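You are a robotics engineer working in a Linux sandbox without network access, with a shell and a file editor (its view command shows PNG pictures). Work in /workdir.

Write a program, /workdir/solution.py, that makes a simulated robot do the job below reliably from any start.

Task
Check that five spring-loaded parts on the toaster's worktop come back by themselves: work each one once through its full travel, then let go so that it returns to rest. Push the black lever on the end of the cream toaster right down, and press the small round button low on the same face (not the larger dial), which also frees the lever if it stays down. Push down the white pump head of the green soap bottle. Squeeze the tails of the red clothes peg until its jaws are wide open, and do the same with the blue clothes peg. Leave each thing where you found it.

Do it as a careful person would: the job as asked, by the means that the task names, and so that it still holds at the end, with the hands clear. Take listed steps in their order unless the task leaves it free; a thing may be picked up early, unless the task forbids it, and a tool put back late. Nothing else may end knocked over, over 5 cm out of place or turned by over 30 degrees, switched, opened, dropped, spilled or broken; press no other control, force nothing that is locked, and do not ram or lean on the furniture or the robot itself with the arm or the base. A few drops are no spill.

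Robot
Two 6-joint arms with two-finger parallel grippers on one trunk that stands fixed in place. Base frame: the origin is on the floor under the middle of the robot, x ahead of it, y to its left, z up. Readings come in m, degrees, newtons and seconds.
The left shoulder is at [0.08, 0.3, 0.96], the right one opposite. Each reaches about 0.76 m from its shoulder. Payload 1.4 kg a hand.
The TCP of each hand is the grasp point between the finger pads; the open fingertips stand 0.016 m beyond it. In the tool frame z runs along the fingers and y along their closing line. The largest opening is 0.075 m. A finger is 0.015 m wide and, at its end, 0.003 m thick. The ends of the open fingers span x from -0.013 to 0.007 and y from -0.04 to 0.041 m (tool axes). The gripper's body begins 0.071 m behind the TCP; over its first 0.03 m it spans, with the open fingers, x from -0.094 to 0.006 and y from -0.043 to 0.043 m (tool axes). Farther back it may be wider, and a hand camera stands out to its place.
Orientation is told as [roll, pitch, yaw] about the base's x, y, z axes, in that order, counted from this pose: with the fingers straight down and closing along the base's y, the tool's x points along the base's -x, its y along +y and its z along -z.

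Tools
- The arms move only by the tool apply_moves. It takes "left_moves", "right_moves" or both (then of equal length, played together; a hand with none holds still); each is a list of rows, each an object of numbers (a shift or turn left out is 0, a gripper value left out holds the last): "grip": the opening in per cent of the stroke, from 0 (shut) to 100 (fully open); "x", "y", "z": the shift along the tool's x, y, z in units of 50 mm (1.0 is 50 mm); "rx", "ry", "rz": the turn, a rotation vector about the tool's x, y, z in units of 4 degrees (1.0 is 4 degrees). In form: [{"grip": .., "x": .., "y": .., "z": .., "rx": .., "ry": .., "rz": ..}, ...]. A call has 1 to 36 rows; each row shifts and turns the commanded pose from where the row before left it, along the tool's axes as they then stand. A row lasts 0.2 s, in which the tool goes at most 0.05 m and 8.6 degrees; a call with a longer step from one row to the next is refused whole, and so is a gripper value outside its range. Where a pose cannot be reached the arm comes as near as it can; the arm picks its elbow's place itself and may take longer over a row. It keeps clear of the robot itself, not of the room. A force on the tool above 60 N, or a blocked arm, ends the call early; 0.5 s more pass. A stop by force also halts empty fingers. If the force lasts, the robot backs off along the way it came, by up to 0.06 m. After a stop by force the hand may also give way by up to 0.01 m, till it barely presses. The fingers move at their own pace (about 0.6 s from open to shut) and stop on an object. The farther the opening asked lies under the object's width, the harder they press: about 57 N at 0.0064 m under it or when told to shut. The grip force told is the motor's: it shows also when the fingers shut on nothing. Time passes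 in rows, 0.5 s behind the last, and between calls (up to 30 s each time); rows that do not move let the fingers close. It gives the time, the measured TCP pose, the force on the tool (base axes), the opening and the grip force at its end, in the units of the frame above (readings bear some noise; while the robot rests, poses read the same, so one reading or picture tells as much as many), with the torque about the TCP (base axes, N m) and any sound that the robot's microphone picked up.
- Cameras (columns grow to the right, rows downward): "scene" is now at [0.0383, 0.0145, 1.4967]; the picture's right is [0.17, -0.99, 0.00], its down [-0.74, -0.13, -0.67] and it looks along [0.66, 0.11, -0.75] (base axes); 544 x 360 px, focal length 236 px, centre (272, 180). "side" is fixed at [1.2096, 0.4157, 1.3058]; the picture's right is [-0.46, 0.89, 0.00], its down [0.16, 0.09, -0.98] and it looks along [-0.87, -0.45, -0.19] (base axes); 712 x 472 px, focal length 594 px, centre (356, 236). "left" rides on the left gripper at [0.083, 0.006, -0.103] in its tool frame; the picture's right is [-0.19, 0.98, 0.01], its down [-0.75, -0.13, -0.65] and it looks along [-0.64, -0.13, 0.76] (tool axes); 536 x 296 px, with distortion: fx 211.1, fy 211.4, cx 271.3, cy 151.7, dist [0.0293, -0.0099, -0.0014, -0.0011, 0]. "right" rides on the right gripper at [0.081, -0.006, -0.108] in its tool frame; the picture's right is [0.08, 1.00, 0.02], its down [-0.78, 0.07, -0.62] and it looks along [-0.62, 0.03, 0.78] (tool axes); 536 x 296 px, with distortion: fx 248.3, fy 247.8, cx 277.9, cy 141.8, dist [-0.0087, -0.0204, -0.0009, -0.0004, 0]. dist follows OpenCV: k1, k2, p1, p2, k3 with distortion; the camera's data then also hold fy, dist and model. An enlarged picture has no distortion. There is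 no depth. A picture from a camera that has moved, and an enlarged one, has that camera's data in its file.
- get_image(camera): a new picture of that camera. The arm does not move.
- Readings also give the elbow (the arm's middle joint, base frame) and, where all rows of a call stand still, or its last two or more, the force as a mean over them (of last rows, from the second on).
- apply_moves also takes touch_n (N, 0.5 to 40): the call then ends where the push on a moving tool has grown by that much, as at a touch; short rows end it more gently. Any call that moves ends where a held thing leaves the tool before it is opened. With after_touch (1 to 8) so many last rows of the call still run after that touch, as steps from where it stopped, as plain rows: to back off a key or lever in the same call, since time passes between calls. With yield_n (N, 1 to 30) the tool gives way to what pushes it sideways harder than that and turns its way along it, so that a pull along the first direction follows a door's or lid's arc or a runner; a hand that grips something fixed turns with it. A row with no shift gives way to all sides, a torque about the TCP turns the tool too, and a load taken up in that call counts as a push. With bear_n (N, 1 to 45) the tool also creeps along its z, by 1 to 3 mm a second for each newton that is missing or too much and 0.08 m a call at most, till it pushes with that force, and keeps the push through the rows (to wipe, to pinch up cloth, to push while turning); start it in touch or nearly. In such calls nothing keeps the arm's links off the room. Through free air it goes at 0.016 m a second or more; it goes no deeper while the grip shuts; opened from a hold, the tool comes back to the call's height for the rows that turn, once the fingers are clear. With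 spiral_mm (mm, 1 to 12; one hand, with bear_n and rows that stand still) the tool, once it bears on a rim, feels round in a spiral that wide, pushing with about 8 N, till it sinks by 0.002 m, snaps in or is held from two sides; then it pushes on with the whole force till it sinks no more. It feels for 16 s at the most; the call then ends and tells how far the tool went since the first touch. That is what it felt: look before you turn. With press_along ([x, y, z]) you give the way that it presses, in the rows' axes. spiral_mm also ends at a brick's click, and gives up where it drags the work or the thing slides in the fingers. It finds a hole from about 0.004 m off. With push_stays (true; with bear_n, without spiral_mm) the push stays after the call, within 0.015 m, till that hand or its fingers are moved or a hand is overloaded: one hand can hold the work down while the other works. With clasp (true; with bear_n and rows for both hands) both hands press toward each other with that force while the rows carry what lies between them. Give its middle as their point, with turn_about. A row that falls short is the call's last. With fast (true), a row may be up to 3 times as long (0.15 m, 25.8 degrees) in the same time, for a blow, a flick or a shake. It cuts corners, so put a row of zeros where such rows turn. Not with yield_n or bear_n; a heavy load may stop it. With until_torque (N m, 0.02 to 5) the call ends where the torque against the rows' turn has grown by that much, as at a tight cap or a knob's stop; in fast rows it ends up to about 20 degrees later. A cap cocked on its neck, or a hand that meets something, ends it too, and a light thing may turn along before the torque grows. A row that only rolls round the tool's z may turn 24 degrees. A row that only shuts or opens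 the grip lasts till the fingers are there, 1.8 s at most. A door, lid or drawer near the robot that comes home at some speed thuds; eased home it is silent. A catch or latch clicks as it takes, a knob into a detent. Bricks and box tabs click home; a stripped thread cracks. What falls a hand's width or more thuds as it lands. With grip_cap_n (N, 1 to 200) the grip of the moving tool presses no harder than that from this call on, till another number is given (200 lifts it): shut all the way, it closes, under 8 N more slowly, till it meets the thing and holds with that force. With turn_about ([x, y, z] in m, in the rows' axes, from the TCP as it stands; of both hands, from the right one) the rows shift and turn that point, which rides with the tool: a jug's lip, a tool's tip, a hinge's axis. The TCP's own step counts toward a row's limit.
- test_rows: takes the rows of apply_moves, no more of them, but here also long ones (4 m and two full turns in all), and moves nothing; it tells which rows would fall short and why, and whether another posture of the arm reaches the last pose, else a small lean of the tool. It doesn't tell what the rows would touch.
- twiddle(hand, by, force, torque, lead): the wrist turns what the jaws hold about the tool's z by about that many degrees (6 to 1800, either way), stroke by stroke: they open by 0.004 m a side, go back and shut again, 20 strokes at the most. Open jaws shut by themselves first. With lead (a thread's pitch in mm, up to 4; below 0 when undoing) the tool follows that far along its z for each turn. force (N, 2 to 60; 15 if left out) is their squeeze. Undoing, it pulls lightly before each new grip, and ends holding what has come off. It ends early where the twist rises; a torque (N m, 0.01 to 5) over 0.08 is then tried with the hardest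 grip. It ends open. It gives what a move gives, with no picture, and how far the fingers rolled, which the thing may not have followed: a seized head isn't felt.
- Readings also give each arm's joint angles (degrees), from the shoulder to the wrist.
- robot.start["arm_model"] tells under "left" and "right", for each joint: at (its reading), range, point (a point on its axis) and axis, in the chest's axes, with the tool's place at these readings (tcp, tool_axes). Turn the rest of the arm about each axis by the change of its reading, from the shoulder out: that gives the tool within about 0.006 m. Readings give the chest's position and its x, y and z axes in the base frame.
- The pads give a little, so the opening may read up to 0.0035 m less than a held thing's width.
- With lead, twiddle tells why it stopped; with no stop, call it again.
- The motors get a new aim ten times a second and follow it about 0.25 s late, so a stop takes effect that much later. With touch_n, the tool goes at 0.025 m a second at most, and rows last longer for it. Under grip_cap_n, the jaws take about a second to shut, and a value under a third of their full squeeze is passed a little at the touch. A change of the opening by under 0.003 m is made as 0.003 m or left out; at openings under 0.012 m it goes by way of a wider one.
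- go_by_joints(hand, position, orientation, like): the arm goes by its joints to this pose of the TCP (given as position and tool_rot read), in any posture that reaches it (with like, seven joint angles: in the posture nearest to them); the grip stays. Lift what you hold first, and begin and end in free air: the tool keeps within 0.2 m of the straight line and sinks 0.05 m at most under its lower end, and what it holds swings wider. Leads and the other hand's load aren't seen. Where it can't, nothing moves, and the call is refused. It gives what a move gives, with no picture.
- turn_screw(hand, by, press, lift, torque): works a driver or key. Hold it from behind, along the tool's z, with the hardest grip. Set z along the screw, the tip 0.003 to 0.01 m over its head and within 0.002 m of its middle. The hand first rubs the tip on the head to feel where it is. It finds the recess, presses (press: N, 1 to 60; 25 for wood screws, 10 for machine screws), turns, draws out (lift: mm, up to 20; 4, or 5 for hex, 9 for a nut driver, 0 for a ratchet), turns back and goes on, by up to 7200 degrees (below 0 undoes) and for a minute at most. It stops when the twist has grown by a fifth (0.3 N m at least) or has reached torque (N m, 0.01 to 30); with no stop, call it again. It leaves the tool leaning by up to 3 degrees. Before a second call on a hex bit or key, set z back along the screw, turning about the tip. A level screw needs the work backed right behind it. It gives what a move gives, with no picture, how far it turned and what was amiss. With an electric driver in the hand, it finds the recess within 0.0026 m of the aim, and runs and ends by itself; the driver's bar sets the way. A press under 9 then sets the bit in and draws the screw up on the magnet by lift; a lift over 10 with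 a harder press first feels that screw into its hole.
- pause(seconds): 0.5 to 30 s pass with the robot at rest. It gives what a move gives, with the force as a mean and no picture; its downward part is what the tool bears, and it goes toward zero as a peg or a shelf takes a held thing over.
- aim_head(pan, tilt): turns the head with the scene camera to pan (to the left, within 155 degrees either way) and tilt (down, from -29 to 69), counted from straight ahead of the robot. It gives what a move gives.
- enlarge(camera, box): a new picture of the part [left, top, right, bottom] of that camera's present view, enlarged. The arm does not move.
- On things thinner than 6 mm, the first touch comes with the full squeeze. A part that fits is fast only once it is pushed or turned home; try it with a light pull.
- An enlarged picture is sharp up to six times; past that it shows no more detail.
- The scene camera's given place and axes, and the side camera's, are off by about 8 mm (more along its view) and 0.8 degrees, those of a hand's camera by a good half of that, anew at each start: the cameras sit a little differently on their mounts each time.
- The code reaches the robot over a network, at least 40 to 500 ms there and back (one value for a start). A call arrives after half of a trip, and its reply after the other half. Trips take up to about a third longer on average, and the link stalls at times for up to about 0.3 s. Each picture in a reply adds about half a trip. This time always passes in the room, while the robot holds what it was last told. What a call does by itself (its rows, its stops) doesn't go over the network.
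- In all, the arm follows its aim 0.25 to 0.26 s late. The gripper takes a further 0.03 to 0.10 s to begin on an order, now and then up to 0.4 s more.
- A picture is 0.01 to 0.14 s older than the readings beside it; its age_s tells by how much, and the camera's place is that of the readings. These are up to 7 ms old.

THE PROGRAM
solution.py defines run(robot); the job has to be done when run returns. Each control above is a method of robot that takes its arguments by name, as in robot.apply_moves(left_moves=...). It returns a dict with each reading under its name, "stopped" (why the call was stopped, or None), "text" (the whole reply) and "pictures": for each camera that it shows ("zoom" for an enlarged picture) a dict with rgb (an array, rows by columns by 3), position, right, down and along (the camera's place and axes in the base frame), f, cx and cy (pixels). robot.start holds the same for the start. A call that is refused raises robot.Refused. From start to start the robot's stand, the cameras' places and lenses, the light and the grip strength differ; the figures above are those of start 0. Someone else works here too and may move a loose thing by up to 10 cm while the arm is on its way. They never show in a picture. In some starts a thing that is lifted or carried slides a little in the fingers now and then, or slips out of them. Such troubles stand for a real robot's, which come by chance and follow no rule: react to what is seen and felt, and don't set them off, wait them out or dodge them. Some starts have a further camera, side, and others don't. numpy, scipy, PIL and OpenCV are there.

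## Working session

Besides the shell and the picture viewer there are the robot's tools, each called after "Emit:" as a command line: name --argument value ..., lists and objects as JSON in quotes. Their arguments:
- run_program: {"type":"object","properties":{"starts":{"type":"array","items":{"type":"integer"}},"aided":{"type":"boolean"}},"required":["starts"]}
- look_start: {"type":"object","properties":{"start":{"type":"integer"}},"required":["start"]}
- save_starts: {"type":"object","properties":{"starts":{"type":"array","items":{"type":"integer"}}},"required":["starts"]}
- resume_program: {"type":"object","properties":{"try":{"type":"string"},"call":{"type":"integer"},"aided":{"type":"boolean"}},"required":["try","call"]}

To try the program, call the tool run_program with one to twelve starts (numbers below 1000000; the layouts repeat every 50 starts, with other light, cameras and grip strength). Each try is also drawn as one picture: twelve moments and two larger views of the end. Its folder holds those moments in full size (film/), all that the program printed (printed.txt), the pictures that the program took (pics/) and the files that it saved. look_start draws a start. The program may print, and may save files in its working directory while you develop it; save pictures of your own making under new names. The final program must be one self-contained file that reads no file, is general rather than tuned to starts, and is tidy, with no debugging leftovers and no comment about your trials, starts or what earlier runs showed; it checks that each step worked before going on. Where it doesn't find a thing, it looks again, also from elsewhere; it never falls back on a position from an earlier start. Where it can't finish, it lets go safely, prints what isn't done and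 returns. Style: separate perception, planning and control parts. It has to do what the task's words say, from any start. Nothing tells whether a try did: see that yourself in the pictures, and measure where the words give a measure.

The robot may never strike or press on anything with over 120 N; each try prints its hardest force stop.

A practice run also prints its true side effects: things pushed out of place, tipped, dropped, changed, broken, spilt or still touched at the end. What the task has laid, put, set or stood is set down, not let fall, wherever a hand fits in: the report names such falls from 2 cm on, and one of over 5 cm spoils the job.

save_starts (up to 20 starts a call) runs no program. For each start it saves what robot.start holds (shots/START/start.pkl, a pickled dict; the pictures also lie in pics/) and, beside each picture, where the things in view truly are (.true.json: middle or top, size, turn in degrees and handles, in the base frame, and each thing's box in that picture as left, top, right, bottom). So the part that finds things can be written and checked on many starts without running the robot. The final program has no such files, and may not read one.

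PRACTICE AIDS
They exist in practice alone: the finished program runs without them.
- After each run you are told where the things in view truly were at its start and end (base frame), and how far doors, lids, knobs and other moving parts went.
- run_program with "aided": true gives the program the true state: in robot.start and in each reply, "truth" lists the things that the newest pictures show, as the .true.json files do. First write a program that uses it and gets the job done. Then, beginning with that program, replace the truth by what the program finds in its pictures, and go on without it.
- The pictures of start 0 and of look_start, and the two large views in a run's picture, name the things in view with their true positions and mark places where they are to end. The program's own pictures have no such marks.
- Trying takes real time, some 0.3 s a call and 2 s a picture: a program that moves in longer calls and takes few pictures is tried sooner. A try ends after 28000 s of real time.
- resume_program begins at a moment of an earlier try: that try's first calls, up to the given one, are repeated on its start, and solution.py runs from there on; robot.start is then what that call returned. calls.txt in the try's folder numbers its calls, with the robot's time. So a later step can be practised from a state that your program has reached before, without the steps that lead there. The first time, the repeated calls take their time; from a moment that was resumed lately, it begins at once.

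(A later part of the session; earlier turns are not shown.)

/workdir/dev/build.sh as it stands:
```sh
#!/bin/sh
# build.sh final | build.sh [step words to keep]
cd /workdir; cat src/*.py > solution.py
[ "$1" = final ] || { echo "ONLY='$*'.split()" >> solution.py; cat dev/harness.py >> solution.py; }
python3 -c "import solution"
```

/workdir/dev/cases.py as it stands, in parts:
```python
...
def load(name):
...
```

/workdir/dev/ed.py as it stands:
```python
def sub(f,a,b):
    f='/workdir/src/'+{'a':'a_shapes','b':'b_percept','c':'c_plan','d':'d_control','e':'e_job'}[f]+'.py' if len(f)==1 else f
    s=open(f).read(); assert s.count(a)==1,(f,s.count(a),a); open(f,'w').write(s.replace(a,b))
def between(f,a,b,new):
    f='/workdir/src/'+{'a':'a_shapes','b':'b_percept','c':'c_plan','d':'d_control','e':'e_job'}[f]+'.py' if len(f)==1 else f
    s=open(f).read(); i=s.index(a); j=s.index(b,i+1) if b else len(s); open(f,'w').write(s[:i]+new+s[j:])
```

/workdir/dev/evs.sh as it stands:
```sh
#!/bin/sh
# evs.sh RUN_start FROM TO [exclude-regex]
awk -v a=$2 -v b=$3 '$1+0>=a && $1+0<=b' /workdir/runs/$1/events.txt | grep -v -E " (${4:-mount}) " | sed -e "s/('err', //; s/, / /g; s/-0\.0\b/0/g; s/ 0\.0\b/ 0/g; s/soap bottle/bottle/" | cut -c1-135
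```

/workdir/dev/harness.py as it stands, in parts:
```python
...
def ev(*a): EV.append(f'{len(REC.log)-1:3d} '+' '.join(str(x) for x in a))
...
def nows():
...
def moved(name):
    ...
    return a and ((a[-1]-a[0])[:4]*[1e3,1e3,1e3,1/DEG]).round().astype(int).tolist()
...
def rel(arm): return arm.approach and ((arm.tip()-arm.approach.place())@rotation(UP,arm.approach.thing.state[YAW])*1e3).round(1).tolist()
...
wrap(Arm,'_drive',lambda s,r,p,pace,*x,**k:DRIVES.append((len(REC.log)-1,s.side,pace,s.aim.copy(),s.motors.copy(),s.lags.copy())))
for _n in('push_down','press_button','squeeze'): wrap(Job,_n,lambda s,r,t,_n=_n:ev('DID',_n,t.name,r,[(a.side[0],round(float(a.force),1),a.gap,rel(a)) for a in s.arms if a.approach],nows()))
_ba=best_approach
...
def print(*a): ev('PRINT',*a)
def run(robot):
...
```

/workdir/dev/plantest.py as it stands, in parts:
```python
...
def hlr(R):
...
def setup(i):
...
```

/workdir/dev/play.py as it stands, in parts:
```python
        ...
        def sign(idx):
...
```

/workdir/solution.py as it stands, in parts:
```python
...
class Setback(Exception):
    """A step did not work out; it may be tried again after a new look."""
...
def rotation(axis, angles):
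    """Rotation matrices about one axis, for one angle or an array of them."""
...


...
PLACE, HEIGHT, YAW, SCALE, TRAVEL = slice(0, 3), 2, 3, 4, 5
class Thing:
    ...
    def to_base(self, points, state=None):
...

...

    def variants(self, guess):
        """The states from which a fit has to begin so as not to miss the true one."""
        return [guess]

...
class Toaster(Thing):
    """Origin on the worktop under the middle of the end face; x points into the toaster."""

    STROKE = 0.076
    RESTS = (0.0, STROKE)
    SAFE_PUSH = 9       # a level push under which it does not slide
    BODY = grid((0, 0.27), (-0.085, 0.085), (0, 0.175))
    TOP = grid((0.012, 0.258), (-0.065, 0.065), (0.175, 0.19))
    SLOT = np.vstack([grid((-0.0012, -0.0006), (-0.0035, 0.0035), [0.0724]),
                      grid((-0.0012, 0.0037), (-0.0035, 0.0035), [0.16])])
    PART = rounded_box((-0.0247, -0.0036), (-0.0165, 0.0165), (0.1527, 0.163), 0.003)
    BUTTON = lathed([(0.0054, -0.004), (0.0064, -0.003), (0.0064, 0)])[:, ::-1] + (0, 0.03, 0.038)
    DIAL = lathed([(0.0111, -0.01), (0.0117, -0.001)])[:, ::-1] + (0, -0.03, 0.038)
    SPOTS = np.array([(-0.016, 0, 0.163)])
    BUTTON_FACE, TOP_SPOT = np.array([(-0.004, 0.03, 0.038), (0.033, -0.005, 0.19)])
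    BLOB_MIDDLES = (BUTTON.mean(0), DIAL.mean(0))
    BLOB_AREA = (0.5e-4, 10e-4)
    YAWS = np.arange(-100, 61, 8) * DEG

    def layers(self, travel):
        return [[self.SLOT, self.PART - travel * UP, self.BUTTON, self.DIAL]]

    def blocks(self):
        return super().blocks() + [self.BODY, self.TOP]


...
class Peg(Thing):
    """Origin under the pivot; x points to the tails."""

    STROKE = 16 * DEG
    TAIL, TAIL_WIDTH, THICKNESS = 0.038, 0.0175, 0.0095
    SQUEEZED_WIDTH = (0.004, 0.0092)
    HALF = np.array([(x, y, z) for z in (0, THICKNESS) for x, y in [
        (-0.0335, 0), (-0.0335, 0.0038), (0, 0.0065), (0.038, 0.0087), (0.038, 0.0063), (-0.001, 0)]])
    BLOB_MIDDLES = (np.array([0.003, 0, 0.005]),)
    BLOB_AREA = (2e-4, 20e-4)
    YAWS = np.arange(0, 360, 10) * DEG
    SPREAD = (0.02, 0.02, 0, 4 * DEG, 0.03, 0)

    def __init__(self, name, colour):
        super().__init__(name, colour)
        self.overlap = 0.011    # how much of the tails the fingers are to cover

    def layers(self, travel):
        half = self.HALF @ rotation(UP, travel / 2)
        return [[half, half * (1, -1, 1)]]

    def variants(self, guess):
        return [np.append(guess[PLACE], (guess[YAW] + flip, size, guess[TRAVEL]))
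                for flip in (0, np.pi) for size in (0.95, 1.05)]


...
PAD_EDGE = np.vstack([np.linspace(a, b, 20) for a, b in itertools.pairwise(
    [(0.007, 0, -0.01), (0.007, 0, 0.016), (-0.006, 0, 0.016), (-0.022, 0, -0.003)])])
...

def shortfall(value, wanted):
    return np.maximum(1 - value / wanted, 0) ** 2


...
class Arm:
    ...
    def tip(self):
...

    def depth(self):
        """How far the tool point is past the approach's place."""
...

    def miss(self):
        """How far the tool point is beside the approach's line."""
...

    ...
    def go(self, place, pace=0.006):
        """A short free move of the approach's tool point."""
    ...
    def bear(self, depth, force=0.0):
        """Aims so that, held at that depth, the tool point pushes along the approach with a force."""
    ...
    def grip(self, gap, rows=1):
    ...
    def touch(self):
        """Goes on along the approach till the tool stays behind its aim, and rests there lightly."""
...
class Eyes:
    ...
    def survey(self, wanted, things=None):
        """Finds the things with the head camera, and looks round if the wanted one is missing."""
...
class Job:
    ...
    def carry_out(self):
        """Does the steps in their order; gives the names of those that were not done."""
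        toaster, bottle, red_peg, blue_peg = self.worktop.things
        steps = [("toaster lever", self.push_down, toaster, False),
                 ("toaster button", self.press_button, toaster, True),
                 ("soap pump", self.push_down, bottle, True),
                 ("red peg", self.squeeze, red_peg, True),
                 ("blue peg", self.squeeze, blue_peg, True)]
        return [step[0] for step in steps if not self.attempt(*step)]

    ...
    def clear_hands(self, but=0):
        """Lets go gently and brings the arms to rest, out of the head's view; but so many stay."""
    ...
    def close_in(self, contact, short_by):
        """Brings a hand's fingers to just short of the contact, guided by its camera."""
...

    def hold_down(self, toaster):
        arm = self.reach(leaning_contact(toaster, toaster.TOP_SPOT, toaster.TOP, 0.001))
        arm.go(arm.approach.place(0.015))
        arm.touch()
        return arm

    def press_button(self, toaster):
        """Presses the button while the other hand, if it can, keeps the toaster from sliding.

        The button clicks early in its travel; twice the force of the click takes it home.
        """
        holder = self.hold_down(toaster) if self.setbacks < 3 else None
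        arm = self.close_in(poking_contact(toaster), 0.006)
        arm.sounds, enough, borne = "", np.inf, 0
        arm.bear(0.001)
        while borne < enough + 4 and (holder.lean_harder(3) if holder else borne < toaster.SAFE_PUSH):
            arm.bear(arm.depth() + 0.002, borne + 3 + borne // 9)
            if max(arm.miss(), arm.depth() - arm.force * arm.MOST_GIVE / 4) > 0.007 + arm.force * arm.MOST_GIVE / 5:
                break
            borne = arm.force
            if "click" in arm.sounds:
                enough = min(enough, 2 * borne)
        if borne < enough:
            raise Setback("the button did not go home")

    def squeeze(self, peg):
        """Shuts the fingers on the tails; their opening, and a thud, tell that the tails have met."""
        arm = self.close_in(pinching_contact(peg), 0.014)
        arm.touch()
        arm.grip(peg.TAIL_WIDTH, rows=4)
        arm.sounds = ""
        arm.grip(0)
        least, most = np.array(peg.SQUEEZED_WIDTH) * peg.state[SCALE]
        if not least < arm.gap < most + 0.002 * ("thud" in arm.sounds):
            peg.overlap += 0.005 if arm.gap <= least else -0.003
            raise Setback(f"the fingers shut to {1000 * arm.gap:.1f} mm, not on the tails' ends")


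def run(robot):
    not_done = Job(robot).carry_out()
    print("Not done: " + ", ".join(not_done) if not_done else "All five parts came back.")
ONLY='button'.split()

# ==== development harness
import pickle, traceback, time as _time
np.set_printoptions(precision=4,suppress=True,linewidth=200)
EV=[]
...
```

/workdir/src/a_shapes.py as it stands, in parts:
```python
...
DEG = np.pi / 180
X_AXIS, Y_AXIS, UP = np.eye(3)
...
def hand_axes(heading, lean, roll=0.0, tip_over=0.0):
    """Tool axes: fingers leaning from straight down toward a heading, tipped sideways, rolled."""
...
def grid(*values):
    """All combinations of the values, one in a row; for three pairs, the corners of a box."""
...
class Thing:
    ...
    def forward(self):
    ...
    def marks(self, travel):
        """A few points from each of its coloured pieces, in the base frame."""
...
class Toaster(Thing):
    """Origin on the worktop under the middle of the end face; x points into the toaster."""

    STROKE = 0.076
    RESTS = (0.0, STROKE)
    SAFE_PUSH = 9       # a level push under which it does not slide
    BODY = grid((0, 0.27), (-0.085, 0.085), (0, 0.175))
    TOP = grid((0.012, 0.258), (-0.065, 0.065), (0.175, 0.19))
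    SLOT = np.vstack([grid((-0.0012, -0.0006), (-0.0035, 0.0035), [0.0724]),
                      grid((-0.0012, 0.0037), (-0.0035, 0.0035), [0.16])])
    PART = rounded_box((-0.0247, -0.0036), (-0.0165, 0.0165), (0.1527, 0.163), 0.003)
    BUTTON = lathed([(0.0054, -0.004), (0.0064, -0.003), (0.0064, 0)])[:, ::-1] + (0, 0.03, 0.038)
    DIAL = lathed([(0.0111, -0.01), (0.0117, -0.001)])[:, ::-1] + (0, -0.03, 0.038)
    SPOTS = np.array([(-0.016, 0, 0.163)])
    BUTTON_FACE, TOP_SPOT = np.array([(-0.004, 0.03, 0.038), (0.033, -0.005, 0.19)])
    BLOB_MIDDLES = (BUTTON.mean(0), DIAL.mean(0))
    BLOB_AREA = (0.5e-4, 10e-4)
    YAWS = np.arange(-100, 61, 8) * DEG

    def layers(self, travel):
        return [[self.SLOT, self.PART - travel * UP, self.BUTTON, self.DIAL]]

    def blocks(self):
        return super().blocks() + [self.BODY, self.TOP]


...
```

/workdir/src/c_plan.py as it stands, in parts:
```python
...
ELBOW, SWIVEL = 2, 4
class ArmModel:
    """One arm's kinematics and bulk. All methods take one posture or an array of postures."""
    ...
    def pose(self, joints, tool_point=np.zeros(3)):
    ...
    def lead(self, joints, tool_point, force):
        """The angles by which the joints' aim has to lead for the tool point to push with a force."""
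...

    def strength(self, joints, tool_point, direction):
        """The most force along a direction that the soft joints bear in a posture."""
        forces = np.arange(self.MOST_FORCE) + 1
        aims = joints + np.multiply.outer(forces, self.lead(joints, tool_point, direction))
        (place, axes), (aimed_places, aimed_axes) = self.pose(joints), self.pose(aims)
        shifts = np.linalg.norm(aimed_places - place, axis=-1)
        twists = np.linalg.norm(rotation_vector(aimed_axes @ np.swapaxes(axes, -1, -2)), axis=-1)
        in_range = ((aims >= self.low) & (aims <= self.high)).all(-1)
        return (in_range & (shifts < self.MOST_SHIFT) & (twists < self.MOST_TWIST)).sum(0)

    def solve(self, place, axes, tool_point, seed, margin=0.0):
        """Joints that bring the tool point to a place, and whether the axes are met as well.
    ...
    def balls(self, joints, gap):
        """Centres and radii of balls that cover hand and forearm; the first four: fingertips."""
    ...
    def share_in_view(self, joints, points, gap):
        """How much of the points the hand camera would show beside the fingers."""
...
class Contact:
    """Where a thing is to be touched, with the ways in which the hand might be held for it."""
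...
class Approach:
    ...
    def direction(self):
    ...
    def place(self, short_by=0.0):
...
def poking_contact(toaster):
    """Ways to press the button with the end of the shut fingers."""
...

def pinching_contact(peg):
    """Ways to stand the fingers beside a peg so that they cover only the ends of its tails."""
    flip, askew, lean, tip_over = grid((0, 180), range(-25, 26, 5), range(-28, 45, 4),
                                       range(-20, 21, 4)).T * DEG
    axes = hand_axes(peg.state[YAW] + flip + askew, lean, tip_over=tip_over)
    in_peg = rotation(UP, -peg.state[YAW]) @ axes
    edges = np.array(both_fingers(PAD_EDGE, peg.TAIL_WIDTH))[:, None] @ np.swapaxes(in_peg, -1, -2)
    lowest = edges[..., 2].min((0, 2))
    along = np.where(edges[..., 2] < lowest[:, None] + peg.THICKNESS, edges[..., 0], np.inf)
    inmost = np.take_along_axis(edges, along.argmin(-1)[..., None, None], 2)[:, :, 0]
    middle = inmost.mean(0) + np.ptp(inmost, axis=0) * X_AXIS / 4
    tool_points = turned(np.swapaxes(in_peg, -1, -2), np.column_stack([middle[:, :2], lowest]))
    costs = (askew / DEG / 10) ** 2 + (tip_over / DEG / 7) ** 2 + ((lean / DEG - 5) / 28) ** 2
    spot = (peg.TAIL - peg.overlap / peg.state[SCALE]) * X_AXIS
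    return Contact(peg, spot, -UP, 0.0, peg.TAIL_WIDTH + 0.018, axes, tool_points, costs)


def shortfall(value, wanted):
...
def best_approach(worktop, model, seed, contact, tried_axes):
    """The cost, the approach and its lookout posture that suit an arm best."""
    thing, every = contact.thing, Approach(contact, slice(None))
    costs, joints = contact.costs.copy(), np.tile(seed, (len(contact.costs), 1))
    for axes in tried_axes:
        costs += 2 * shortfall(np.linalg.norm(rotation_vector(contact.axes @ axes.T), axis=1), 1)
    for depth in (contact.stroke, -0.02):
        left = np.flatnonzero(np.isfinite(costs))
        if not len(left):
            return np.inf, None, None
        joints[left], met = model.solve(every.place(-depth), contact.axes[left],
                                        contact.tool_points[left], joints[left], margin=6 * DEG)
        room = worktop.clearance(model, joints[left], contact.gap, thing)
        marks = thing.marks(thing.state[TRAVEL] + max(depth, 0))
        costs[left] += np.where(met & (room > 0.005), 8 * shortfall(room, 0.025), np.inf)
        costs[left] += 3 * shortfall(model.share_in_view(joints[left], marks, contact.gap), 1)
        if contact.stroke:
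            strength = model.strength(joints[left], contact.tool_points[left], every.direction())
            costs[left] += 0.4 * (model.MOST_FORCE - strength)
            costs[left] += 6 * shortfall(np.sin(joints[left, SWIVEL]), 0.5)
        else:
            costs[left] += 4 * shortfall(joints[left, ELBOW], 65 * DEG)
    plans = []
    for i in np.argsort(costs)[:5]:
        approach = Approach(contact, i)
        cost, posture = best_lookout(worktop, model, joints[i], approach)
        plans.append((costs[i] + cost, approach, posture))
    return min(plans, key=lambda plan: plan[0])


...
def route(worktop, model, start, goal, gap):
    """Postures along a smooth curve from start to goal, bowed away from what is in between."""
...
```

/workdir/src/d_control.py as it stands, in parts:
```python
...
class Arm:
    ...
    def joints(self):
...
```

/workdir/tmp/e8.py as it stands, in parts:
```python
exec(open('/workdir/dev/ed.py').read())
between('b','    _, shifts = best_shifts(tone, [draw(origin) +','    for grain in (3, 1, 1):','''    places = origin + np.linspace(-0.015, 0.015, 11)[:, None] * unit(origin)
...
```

```bash
cd /workdir && cat > tmp/guard.py <<'E'
exec(open('/workdir/dev/common.py').read())
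for d in sorted(glob.glob(f'runs/{sys.argv[1]}_*')):
    L=pickle.load(open(d+'/log.pkl','rb')); F,D,K=pickle.load(open(d+'/fits.pkl','rb'))
    M={s:ArmModel(L[0][2],s) for s in('left','right')}; last={}; o=[]
    for i,side,pace,aim,mot,lags in D:
        other='left' if side=='right' else 'right'
        bad='out of reach' in L[i-1][2].get('text','') and L[i][0]=='go_by_joints'
        if bad:
            p,R=M[side].pose(last[side][0])
            for row in L[i-1][1][side+'_moves']:
                p=p+R@np.array([row.get(k,0) for k in 'xyz'])*0.05; R=R@Rotation.from_rotvec(np.array([row.get(k,0) for k in('rx','ry','rz')])*4*DEG).as_matrix()
            aim=M[side].solve(p,R,np.zeros(3),last[side][0])[0]
        if other in last:
            def dist(a,b):
                A,ra=M[side].balls(a,0); B,rb=M[other].balls(b,0); X=cdist(A,B)-ra[:,None]-rb; return int(1e3*X.min()),[int(k) for k in np.unravel_index(X.argmin(),X.shape)]
            r=dist(aim,last[other][0]),dist(aim,last[other][1])
            if r[0][0]<45 or r[1][0]<45 or bad: o.append(f"{i}{side[0]}:{r[0][0]}/{r[1][0]}"+(f" BAD{r[0][1]}" if bad else ''))
        last[side]=(mot if bad else aim),mot
    print(d[5:],*o)
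E
python3 tmp/guard.py 023
```

```text
023_start0 83l:37/48 85l:30/36 87l:33/38 89l:35/39 91l:33/39 93l:33/40 95l:29/35 96r:25/20 97l:18/31 98l:26/35 99l:23/32 100l:17/48 101l:38/66 127l:43/55 129l:5/19 131l:-2/12 133l:-5/10 135r:-19/-20 BAD[31, 39] 136l:13/13 162l:41/48 164l:27/33 166l:21/27 167r:14/14 168l:10/26 169r:-3/4 170l:-10/24 172r:-12/-9 BAD[28, 29] 173l:27/27 174l:28/28 175l:29/29 260r:200/38 262r:185/25 264r:178/21 265r:168/22 267r:144/42 275r:44/126 279r:162/22 280r:182/21
023_start13 70l:40/39 72l:32/33 74l:32/33 76l:32/33 78l:31/32 80l:28/29 81r:5/2 82l:0/23 84r:-4/-3 BAD[31, 39] 85l:26/26 86l:25/25 87l:41/41 114l:17/29 116l:11/24 118l:10/23 119r:0/-1 120l:-5/18 122r:-14/-13 BAD[31, 39] 123l:22/22 124l:21/21 125l:30/30 162l:37/61 163l:40/58 164l:43/64 229r:136/28 231r:137/26 233r:132/20 235r:130/16 237r:131/16 239r:131/18 241r:131/15 242r:117/8 244r:104/12 246r:91/22 248r:108/8 249r:128/14 250r:130/14 251r:142/41
023_start3 63l:38/47 65l:30/40 67l:27/38 68r:19/16 69l:14/32 70r:5/6 71l:1/27 73r:-7/-3 BAD[30, 39] 74l:32/32 75l:39/39 76l:37/37 77l:41/41 104l:40/49 106l:31/38 108l:25/32 109r:19/20 110l:18/27 111r:11/14 112l:11/26 113r:5/8 114l:4/24 115r:-3/-1 117l:-2/20 BAD[20, 12] 118l:-2/30 119l:17/50 275r:197/42 277r:176/23 279r:187/33 281r:189/36 283r:188/34 285r:188/34 287r:180/27 288r:172/22 290r:162/23 292r:151/26 294r:166/24 295r:184/32 296r:184/32
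```

```bash
cd /workdir && cat dev/ed.py && python3 - <<'E'
exec(open('dev/ed.py').read())
sub('c','''def pinching_contact(peg):''','''def steadying_contact(toaster):
    """Ways to lay the fingertips on the toaster's top, as far from its edge as the arm reaches."""
    heading, lean, roll, short = grid(range(-80, 41, 4), range(62, 91, 4), (-90, 90), (0, 1, 2)).T
    axes = hand_axes(heading * DEG, lean * DEG, roll * DEG)
    return Contact(toaster, toaster.TOP_SPOT, -UP, 0.0, 0.0, axes,
                   np.outer(0.015 + 0.006 * short, UP), short + ((lean - 74) / 16) ** 2)


def pinching_contact(peg):''')
sub('c','''            costs[left] += 4 * shortfall(joints[left, ELBOW], 65 * DEG)
''','''            give = model.give(joints[left], contact.tool_points[left], every.direction())
            costs[left] += 4 * shortfall(joints[left, ELBOW], 65 * DEG) + 8 * shortfall(give, 0.002)
''')
sub('c','''    def strength(self''','''    def give(self, joints, tool_point, direction):
        """How far the big joints yield to a newton; the less, the more an error of aim pushes."""
        return self.lead(joints, tool_point, direction)[..., :3] ** 2 @ self.STIFFNESS[:3]

    def strength(self''')
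sub('a','(0.033, -0.005, 0.19)','(0.03, -0.01, 0.19)')
E
cat > tmp/h.py <<'E'
__name__='x'
exec(open('/workdir/dev/plantest.py').read())
for i in range(20):
    J,L=setup(i); W=J.worktop; T=W.toaster; T.state[5]=0.076; a,b=J.arms; m=a.model
    c=poking_contact(T); P=[best_approach(W,x.model,x.rest,c,[])[0] for x in J.arms]
    cost,ap,q=best_approach(W,m,a.rest,steadying_contact(T),[])
    if ap is None or not np.isfinite(cost): print(i,'NONE'); continue
    qe,_=m.solve(ap.place(),ap.axes,ap.tool_point,q); S=m.strength(qe,ap.tool_point,-UP); path=route(W,m,a.rest,q,0)
    qa=qe+m.lead(qe,ap.tool_point,-15*UP)
    C,r=m.balls(np.linspace(qe,qa,3),0); W.busy_arm=C.reshape(-1,3),np.tile(r,3)
    c2,bp,qb=best_approach(W,b.model,b.rest,c,[])
    if not np.isfinite(c2): print(i,'NO PRESS'); continue
    qc,_=b.model.solve(bp.place(),bp.axes,bp.tool_point,qb)
    D=[]
    for F in (0,14,28):
        A,ra=b.model.balls(qc+b.model.lead(qc,bp.tool_point,F*T.forward()),0); D.append(int(1e3*(cdist(A,C[2])-ra[:,None]-r).min()))
    print(i,np.round(P,1),f'{cost:.1f}',hlr(ap.axes),ap.tool_point[2].round(3),'elb',int(qe[2]/DEG),'S',S,f'v{m.share_in_view(q[None],T.marks(0.076),0)[0]:.1f}',f'| {c2:.1f}',hlr(bp.axes),D,b.model.strength(qc,bp.tool_point,T.forward()))
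E
python3 tmp/h.py
```

```text
def sub(f,a,b):
    f='/workdir/src/'+{'a':'a_shapes','b':'b_percept','c':'c_plan','d':'d_control','e':'e_job'}[f]+'.py' if len(f)==1 else f
    s=open(f).read(); assert s.count(a)==1,(f,s.count(a),a); open(f,'w').write(s.replace(a,b))
def between(f,a,b,new):
    f='/workdir/src/'+{'a':'a_shapes','b':'b_percept','c':'c_plan','d':'d_control','e':'e_job'}[f]+'.py' if len(f)==1 else f
    s=open(f).read(); i=s.index(a); j=s.index(b,i+1) if b else len(s); open(f,'w').write(s[:i]+new+s[j:])
0 NONE
1 NO PRESS
2 NO PRESS
3 NO PRESS
4 NO PRESS
5 NO PRESS
6 NO PRESS
7 NO PRESS
8 NO PRESS
9 NO PRESS
10 NO PRESS
11 NO PRESS
12 NO PRESS
13 NO PRESS
14 NO PRESS
15 NO PRESS
16 NO PRESS
17 NO PRESS
18 NO PRESS
19 NO PRESS
```

```bash
cd /workdir && cat > tmp/h.py <<'E'
__name__='x'
exec(open('/workdir/dev/plantest.py').read())
for i in map(int,sys.argv[1:]):
  J,L=setup(i); W=J.worktop; T=W.toaster; T.state[5]=0.076; a,b=J.arms; m=a.model; c=poking_contact(T)
  for y in (0,0.05):
   for roll in (-90,0,90):
    W.busy_arm=None
    heading, lean, short = grid(range(-100, -19, 4), range(62, 91, 4), (0, 1, 2)).T
    hc=Contact(T,np.array([0.03,y,0.19]),-UP,0.0,0.0,hand_axes(heading*DEG,lean*DEG,roll*DEG),np.outer(0.015 + 0.006 * short, UP), short + ((lean - 74) / 16) ** 2+heading/10+10)
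    cost,ap,q=best_approach(W,m,a.rest,hc,[])
    if ap is None or not np.isfinite(cost): print(i,y,roll,'NONE'); continue
    qe,_=m.solve(ap.place(),ap.axes,ap.tool_point,q); o=[]
    for Fh in (6,10,14,18):
      qa=qe+m.lead(qe,ap.tool_point,-Fh*UP)
      C,r=m.balls(np.linspace(qe,qa,2),0); W.busy_arm=C.reshape(-1,3),np.tile(r,2)
      c2,bp,qb=best_approach(W,b.model,b.rest,c,[])
      if not np.isfinite(c2): break
      qc,_=b.model.solve(bp.place(),bp.axes,bp.tool_point,qb); D=[]
      for F in (0,14,28):
        A,ra=b.model.balls(qc+b.model.lead(qc,bp.tool_point,F*T.forward()),0); D.append(int(1e3*(cdist(A,C[1])-ra[:,None]-r).min()))
      o.append(f'{Fh}:{c2:.0f}/{min(D)}')
    print(i,y,roll,hlr(ap.axes)[:2],*o)
E
python3 tmp/h.py 1 3 > tmp/h1.txt & python3 tmp/h.py 6 10; wait; cat tmp/h1.txt
```

```text
6 0 -90 [-44  86]
6 0 0 [-48  90]
6 0 90 [-72  86]
6 0.05 -90 [-36  82] 6:15/-48
6 0.05 0 NONE
6 0.05 90 [-64  86]
10 0 -90 [-52  70] 6:3/-17 10:12/-10
10 0 0 [-64  78] 6:6/21 10:7/-3
10 0 90 [-72  70] 6:5/-38 10:11/6
10 0.05 -90 [-56  74] 6:3/-8 10:6/8 14:9/9 18:14/17
10 0.05 0 [-72  82] 6:2/20 10:2/22 14:2/15 18:5/10
10 0.05 90 [-72  74] 6:3/7 10:9/-3 14:11/6 18:12/15
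1 0 -90 [-32  90]
1 0 0 NONE
1 0 90 [-56  90]
1 0.05 -90 NONE
1 0.05 0 NONE
1 0.05 90 NONE
3 0 -90 [-40  74] 6:13/-19
3 0 0 [-60  86] 6:15/7
3 0 90 [-72  78]
3 0.05 -90 [-44  78] 6:7/-43
3 0.05 0 [-64  90] 6:5/11 10:8/1 14:13/9 18:14/11
3 0.05 90 [-72  82]
```

```bash
cd /workdir && grep -n -A14 "def squeeze" src_v4/e_job.py; grep -n -A12 "def squeeze" runs/021_start13/solution.py | head -14; sh dev/evs.sh 023_start13 268 322 "mount|head|go" | cut -c1-125
```

```text
127:    def squeeze(self, peg):
128-        """Shuts the fingers on the tails; their opening tells whether the tails have met."""
129-        arm = self.close_in(pinching_contact(peg), 0.014)
130-        arm.touch()
131-        arm.grip(0)
132-        least, most = np.array(peg.SQUEEZED_WIDTH) * peg.state[SCALE]
133-        if least < arm.gap < most:
134-            return True
135-        peg.overlap += 0.005 if arm.gap <= least else -0.003
136-        raise Setback(f"the fingers shut to {1000 * arm.gap:.1f} mm, not on the tails' ends")
137-
138-
139-def run(robot):
140-    not_done = Job(robot).carry_out()
141-    print("Not done: " + ", ".join(not_done) if not_done else "All five parts came back.")
1214:    def squeeze(self, peg):
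1215-        """Shuts the fingers on the tails; their opening tells whether the tails have met."""
1216-        arm = self.close_in(pinching_contact(peg), 0.014)
1217-        arm.touch()
1218-        for force in (4, 20, 38, 200):
1219-            arm.grip(0, force=force)
1220-        least, most = np.array(peg.SQUEEZED_WIDTH) * peg.state[SCALE]
1221-        if least < arm.gap < most:
1222-            return True
1223-        peg.overlap += 0.005 if arm.gap <= least else -0.003
1224-        raise Setback(f"the fingers shut to {1000 * arm.gap:.1f} mm, not on the tails' ends")
1225-
1226-
269 rest bottle True [0.8 0.49]
274 plan red peg 19.4 [-42 46 22] tipover 16 askew -24
274 plan red peg 23.5 [39 34 -38] tipover -20 askew -23
275 grip left 0.0351 0.2 rel None [0 0 0 0 0] None
277 look red peg [1.0] [-0.5 4.5 4.0 0.7 -0.6 0]) off [0 0.2 0.1 0.9 0.6 -2.7] rel [12.4 -50.6 48.3] trav 0
279 look red peg [0.99] [0 3.5 3.9 0.8 -0.6 0]) off [0 0.1 0.1 0.9 0.4 -2.5] rel [0.2 0.7 31.9] trav 0
281 look red peg [0.95] [-0.5 1.7 3.7 0.8 -0.6 0]) off [-0.1 0.1 0.1 0.9 0.2 -2.3] rel [-0.8 0.3 6.9] trav 0
282 bear 0 rel [1.2 0.3 2.8] F [5.2 -2.4 1.9] [0 0 0 0 0] [0 0 0 0]
283 bear 0 rel [0.5 1.9 3.0] F [3.7 -2.4 1.9] [0 0 0 0 0] [0 0 0 0]
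284 bear 0 rel [1.5 0.8 1.1] F [5.6 -2.4 6.3] [0 0 0 0 0] [0 0 0 0]
285 bear 0 rel [0.9 1.8 1.4] F [1.9 -1.1 5.9] [0 0 0 0 0] [0 0 0 0]
286 bear 2.5 rel [1.1 0.4 1.1] F [2.2 -0.5 4.7] [0 0 0 0 0] [0 0 0 0]
287 HEARD/STOP None stopped in row 5 (left hand): the held thing left the tool; the commanded pose is now the measured one
288 grip left 0.0159 3.6 rel [2.1 -0.2 1.4] [0 0 0 5.6 0] [-15 -4 1 29]
288 DID squeeze red peg None [('l' 0 0.0159 [2.1 -0.2 1.4])] [0 0 0 5.6 0]
288 PRINT red peg: the left arm stopped: stopped in row 5 (left hand): the held thing left the tool; the commanded pose is no
289 bear 0 rel [-0.4 0 1.5] F [-1.6 0.7 -2.1] [0 0 0 5.6 0] [-16 -3 0 30]
290 grip left 0.0356 0 rel [-2.0 2.9 2.8] [0 0 0 0 0] [-14 -2 0 31]
299 plan red peg 8.9 [-30 45 17] tipover 12 askew -10
299 plan red peg 14.5 [-14 43 24] tipover 16 askew -19
300 grip left 0.0356 0 rel None [0 0 0 0 0] None
302 look red peg [0.97] [-1.8 3.9 5.4 0.3 -1.7 0]) off [-0.1 0.1 0.1 0.6 0.1 -2.6] rel [-31.6 -34.1 48.1] trav 0
304 look red peg [0.9] [-1.7 4.0 5.3 0.3 -1.7 0]) off [-0.1 0.1 0.1 0.6 -0.1 -2.3] rel [0.6 -0.5 31.3] trav 0
306 look red peg [0.94] [-2.2 2.9 5.6 0.3 -1.7 0]) off [-0.2 0.2 0.1 0.6 -0.3 -2.0] rel [-0.6 -0.5 7.5] trav 0
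307 bear 0 rel [0.7 -0.5 3.1] F [6.4 -3.3 -0.1] [0 0 0 0 0] [-14 -2 0 31]
308 bear 0 rel [0.8 0.7 0.1] F [7.0 -5.3 3.1] [0 0 0 0 0] [-14 -2 0 31]
309 bear 0 rel [1.0 -0.4 -0.6] F [6.5 -5.2 2.6] [0 0 0 0 0] [-14 -2 0 31]
310 bear 0 rel [0.6 0.6 -0.5] F [1.7 -1.2 2.3] [0 0 0 0 0] [-14 -2 0 31]
311 bear 2.5 rel [0.2 -0.8 -2.4] F [-6.0 4.1 0] [0 0 0 0 0] [-14 -2 0 31]
312 grip left 0.0181 3.2 rel [-1.2 -1.1 -3.9] [0 0 0 1.8 0] [-14 -2 0 32]
313 HEARD/STOP thud None
313 grip left 0.0084 54.5 rel [-0.6 -0.8 -2.5] [0 0 0 16.0 0] [-16 -3 1 30]
313 DID squeeze red peg None [('l' 2.5 0.0084 [-0.6 -0.8 -2.5])] [0 0 0 16.0 0]
314 bear 0 rel [0.7 0.5 -0.9] F [-1.5 1.6 -1.3] [0 0 0 16.0 0] [-15 -3 2 31]
315 bear 0 rel [-0.8 -0.1 3.0] F [-4.8 3.6 -2.5] [0 0 0 16.0 0] [-17 -3 6 31]
316 grip left 0.0351 0.1 rel [0.8 0.1 3.9] [0 0 0 0 0] [-10 -7 0 50]
```

```bash
cd /workdir && cp -r src src_v5 && python3 - <<'E'
exec(open('dev/ed.py').read())
between('c','def steadying_contact','def pinching_contact','')
sub('c','''def shortfall(''','''def nudging_contact(peg, side):
    """Ways to stand the shut fingers on the worktop on one side of a peg's tails."""
    heading, lean, roll = grid(range(-60, 61, 10), range(10, 61, 5), range(-90, 91, 15)).T * DEG
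    ends = np.tile(PAD_EDGE[30], (len(lean), 1))
    return Contact(peg, peg.NUDGE_SPOT * (1, side, 1), -UP, 0.0, 0.0, hand_axes(heading, lean, roll),
                   ends, 2 * lean ** 2)


def shortfall(''')
sub('a','''    BLOB_MIDDLES = (np.array([0.003, 0, 0.005]),)
''','''    NUDGE_SPOT = np.array([0.03, 0.026, 0])
    BLOB_MIDDLES = (np.array([0.003, 0, 0.005]),)
''')
sub('a','''the fingers are to cover
''','''the fingers are to cover
        self.found_yaw = None   # how it lay before it was first touched
''')
sub('a','''    def variants(self, guess):
        return [np.append''','''    def nudge(self, turn):
        """How a finger at the nudge spot has to move to turn the peg, which swivels near its jaws."""
        side, swivel = -np.sign(turn), np.array([-0.015, 0, 0])
        touching = np.array([0.03, 0.015 * side, 0])
        end = swivel + rotation(UP, turn) @ (touching - swivel)
        return self.to_base(end) - self.to_base(self.NUDGE_SPOT * (1, side, 1))

    def variants(self, guess):
        return [np.append''')
between('e','    def hold_down','def run(','''    def press_button(self, toaster):
        """Presses the button, which clicks early in its travel: at about half of the full force."""
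        arm = self.close_in(poking_contact(toaster), 0.006)
        arm.sounds, enough = "", np.inf
        arm.bear(0.001)
        while arm.force < min(enough + 3, toaster.SAFE_PUSH):
            arm.bear(arm.depth() + 0.001, arm.force + 1.5)
            if arm.miss() > 0.007:
                raise Setback("the fingers slipped off the button")
            if "click" in arm.sounds:
                enough = min(enough, 1.75 * arm.force)
        if arm.force < enough:
            raise Setback("the button did not go home")

    def squeeze(self, peg):
        """Shuts the fingers on the tails; their opening, and a thud, tell that the tails have met."""
        arm = self.close_in(pinching_contact(peg), 0.014)
        if peg.found_yaw is None:
            peg.found_yaw = arm.approach.thing.state[YAW]
        arm.touch()
        arm.sounds = ""
        arm.grip(0)
        least, most = np.array(peg.SQUEEZED_WIDTH) * peg.state[SCALE]
        if not least < arm.gap < most + 0.002 * ("thud" in arm.sounds):
            peg.overlap += 0.005 if arm.gap <= least else -0.003
            raise Setback(f"the fingers shut to {1000 * arm.gap:.1f} mm, not on the tails' ends")

    def put_straight(self, peg):
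        """Nudges a peg that has turned in the fingers back to how it lay."""
        while peg.found_yaw is not None:
            turn = (peg.found_yaw - peg.state[YAW] + np.pi) % (2 * np.pi) - np.pi
            if abs(turn) < 15 * DEG:
                return
            if self.strokes == peg.MOST_STROKES:
                raise Setback(f"it stays turned by {turn / DEG:.0f} degrees")
            arm = self.close_in(nudging_contact(peg, -np.sign(turn)), 0.014)
            self.strokes += 1
            arm.touch()
            beside = arm.tip() + 0.003 * UP
            arm.bear(arm.depth())
            arm.go(beside + peg.nudge(np.clip(turn, -1, 1)), 0.003)
            self.clear_hands()
            self.eyes.survey(peg, [peg])


''')
sub('e','''                 ("blue peg", self.squeeze, blue_peg, True)]''','''                 ("red peg's place", self.put_straight, red_peg, False),
                 ("blue peg", self.squeeze, blue_peg, True),
                 ("blue peg's place", self.put_straight, blue_peg, False)]''')
sub('a','SAFE_PUSH = 9  ','SAFE_PUSH = 12 ')
sub('dev/harness.py',"'press_button','squeeze')","'press_button','squeeze','put_straight')")
E
cat > dev/x2.py <<'E'

def exp_button(s, toaster):
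    arm=s.close_in(poking_contact(toaster),0.006); arm.bear(0.001); m0=np.array(moved('toaster')); o=[]; arm.sounds=''
    for F in list(np.arange(1.5,10,1.5))+list(range(10,26)):
        arm.bear(arm.depth()+0.001,F); m=np.abs(np.array(moved('toaster'))-m0).max()
        if len(o)<2 or ':2.0' not in ''.join(o) or m: o.append(f"{F:g}:{nows()[1]*1e3+0:.1f}"+('*' if arm.sounds else '')+(f'M{m}{rel(arm)}' if m else '')); arm.sounds=''
        if m>=2 or arm.miss()>0.012: break
    ev('X',arm.side,*o,F,rel(arm))
    arm.bear(arm.depth()-0.002)
Job.press_button=exp_button
E
sh dev/build.sh button red && cat dev/x2.py >> solution.py
```

```text
(no output)
```

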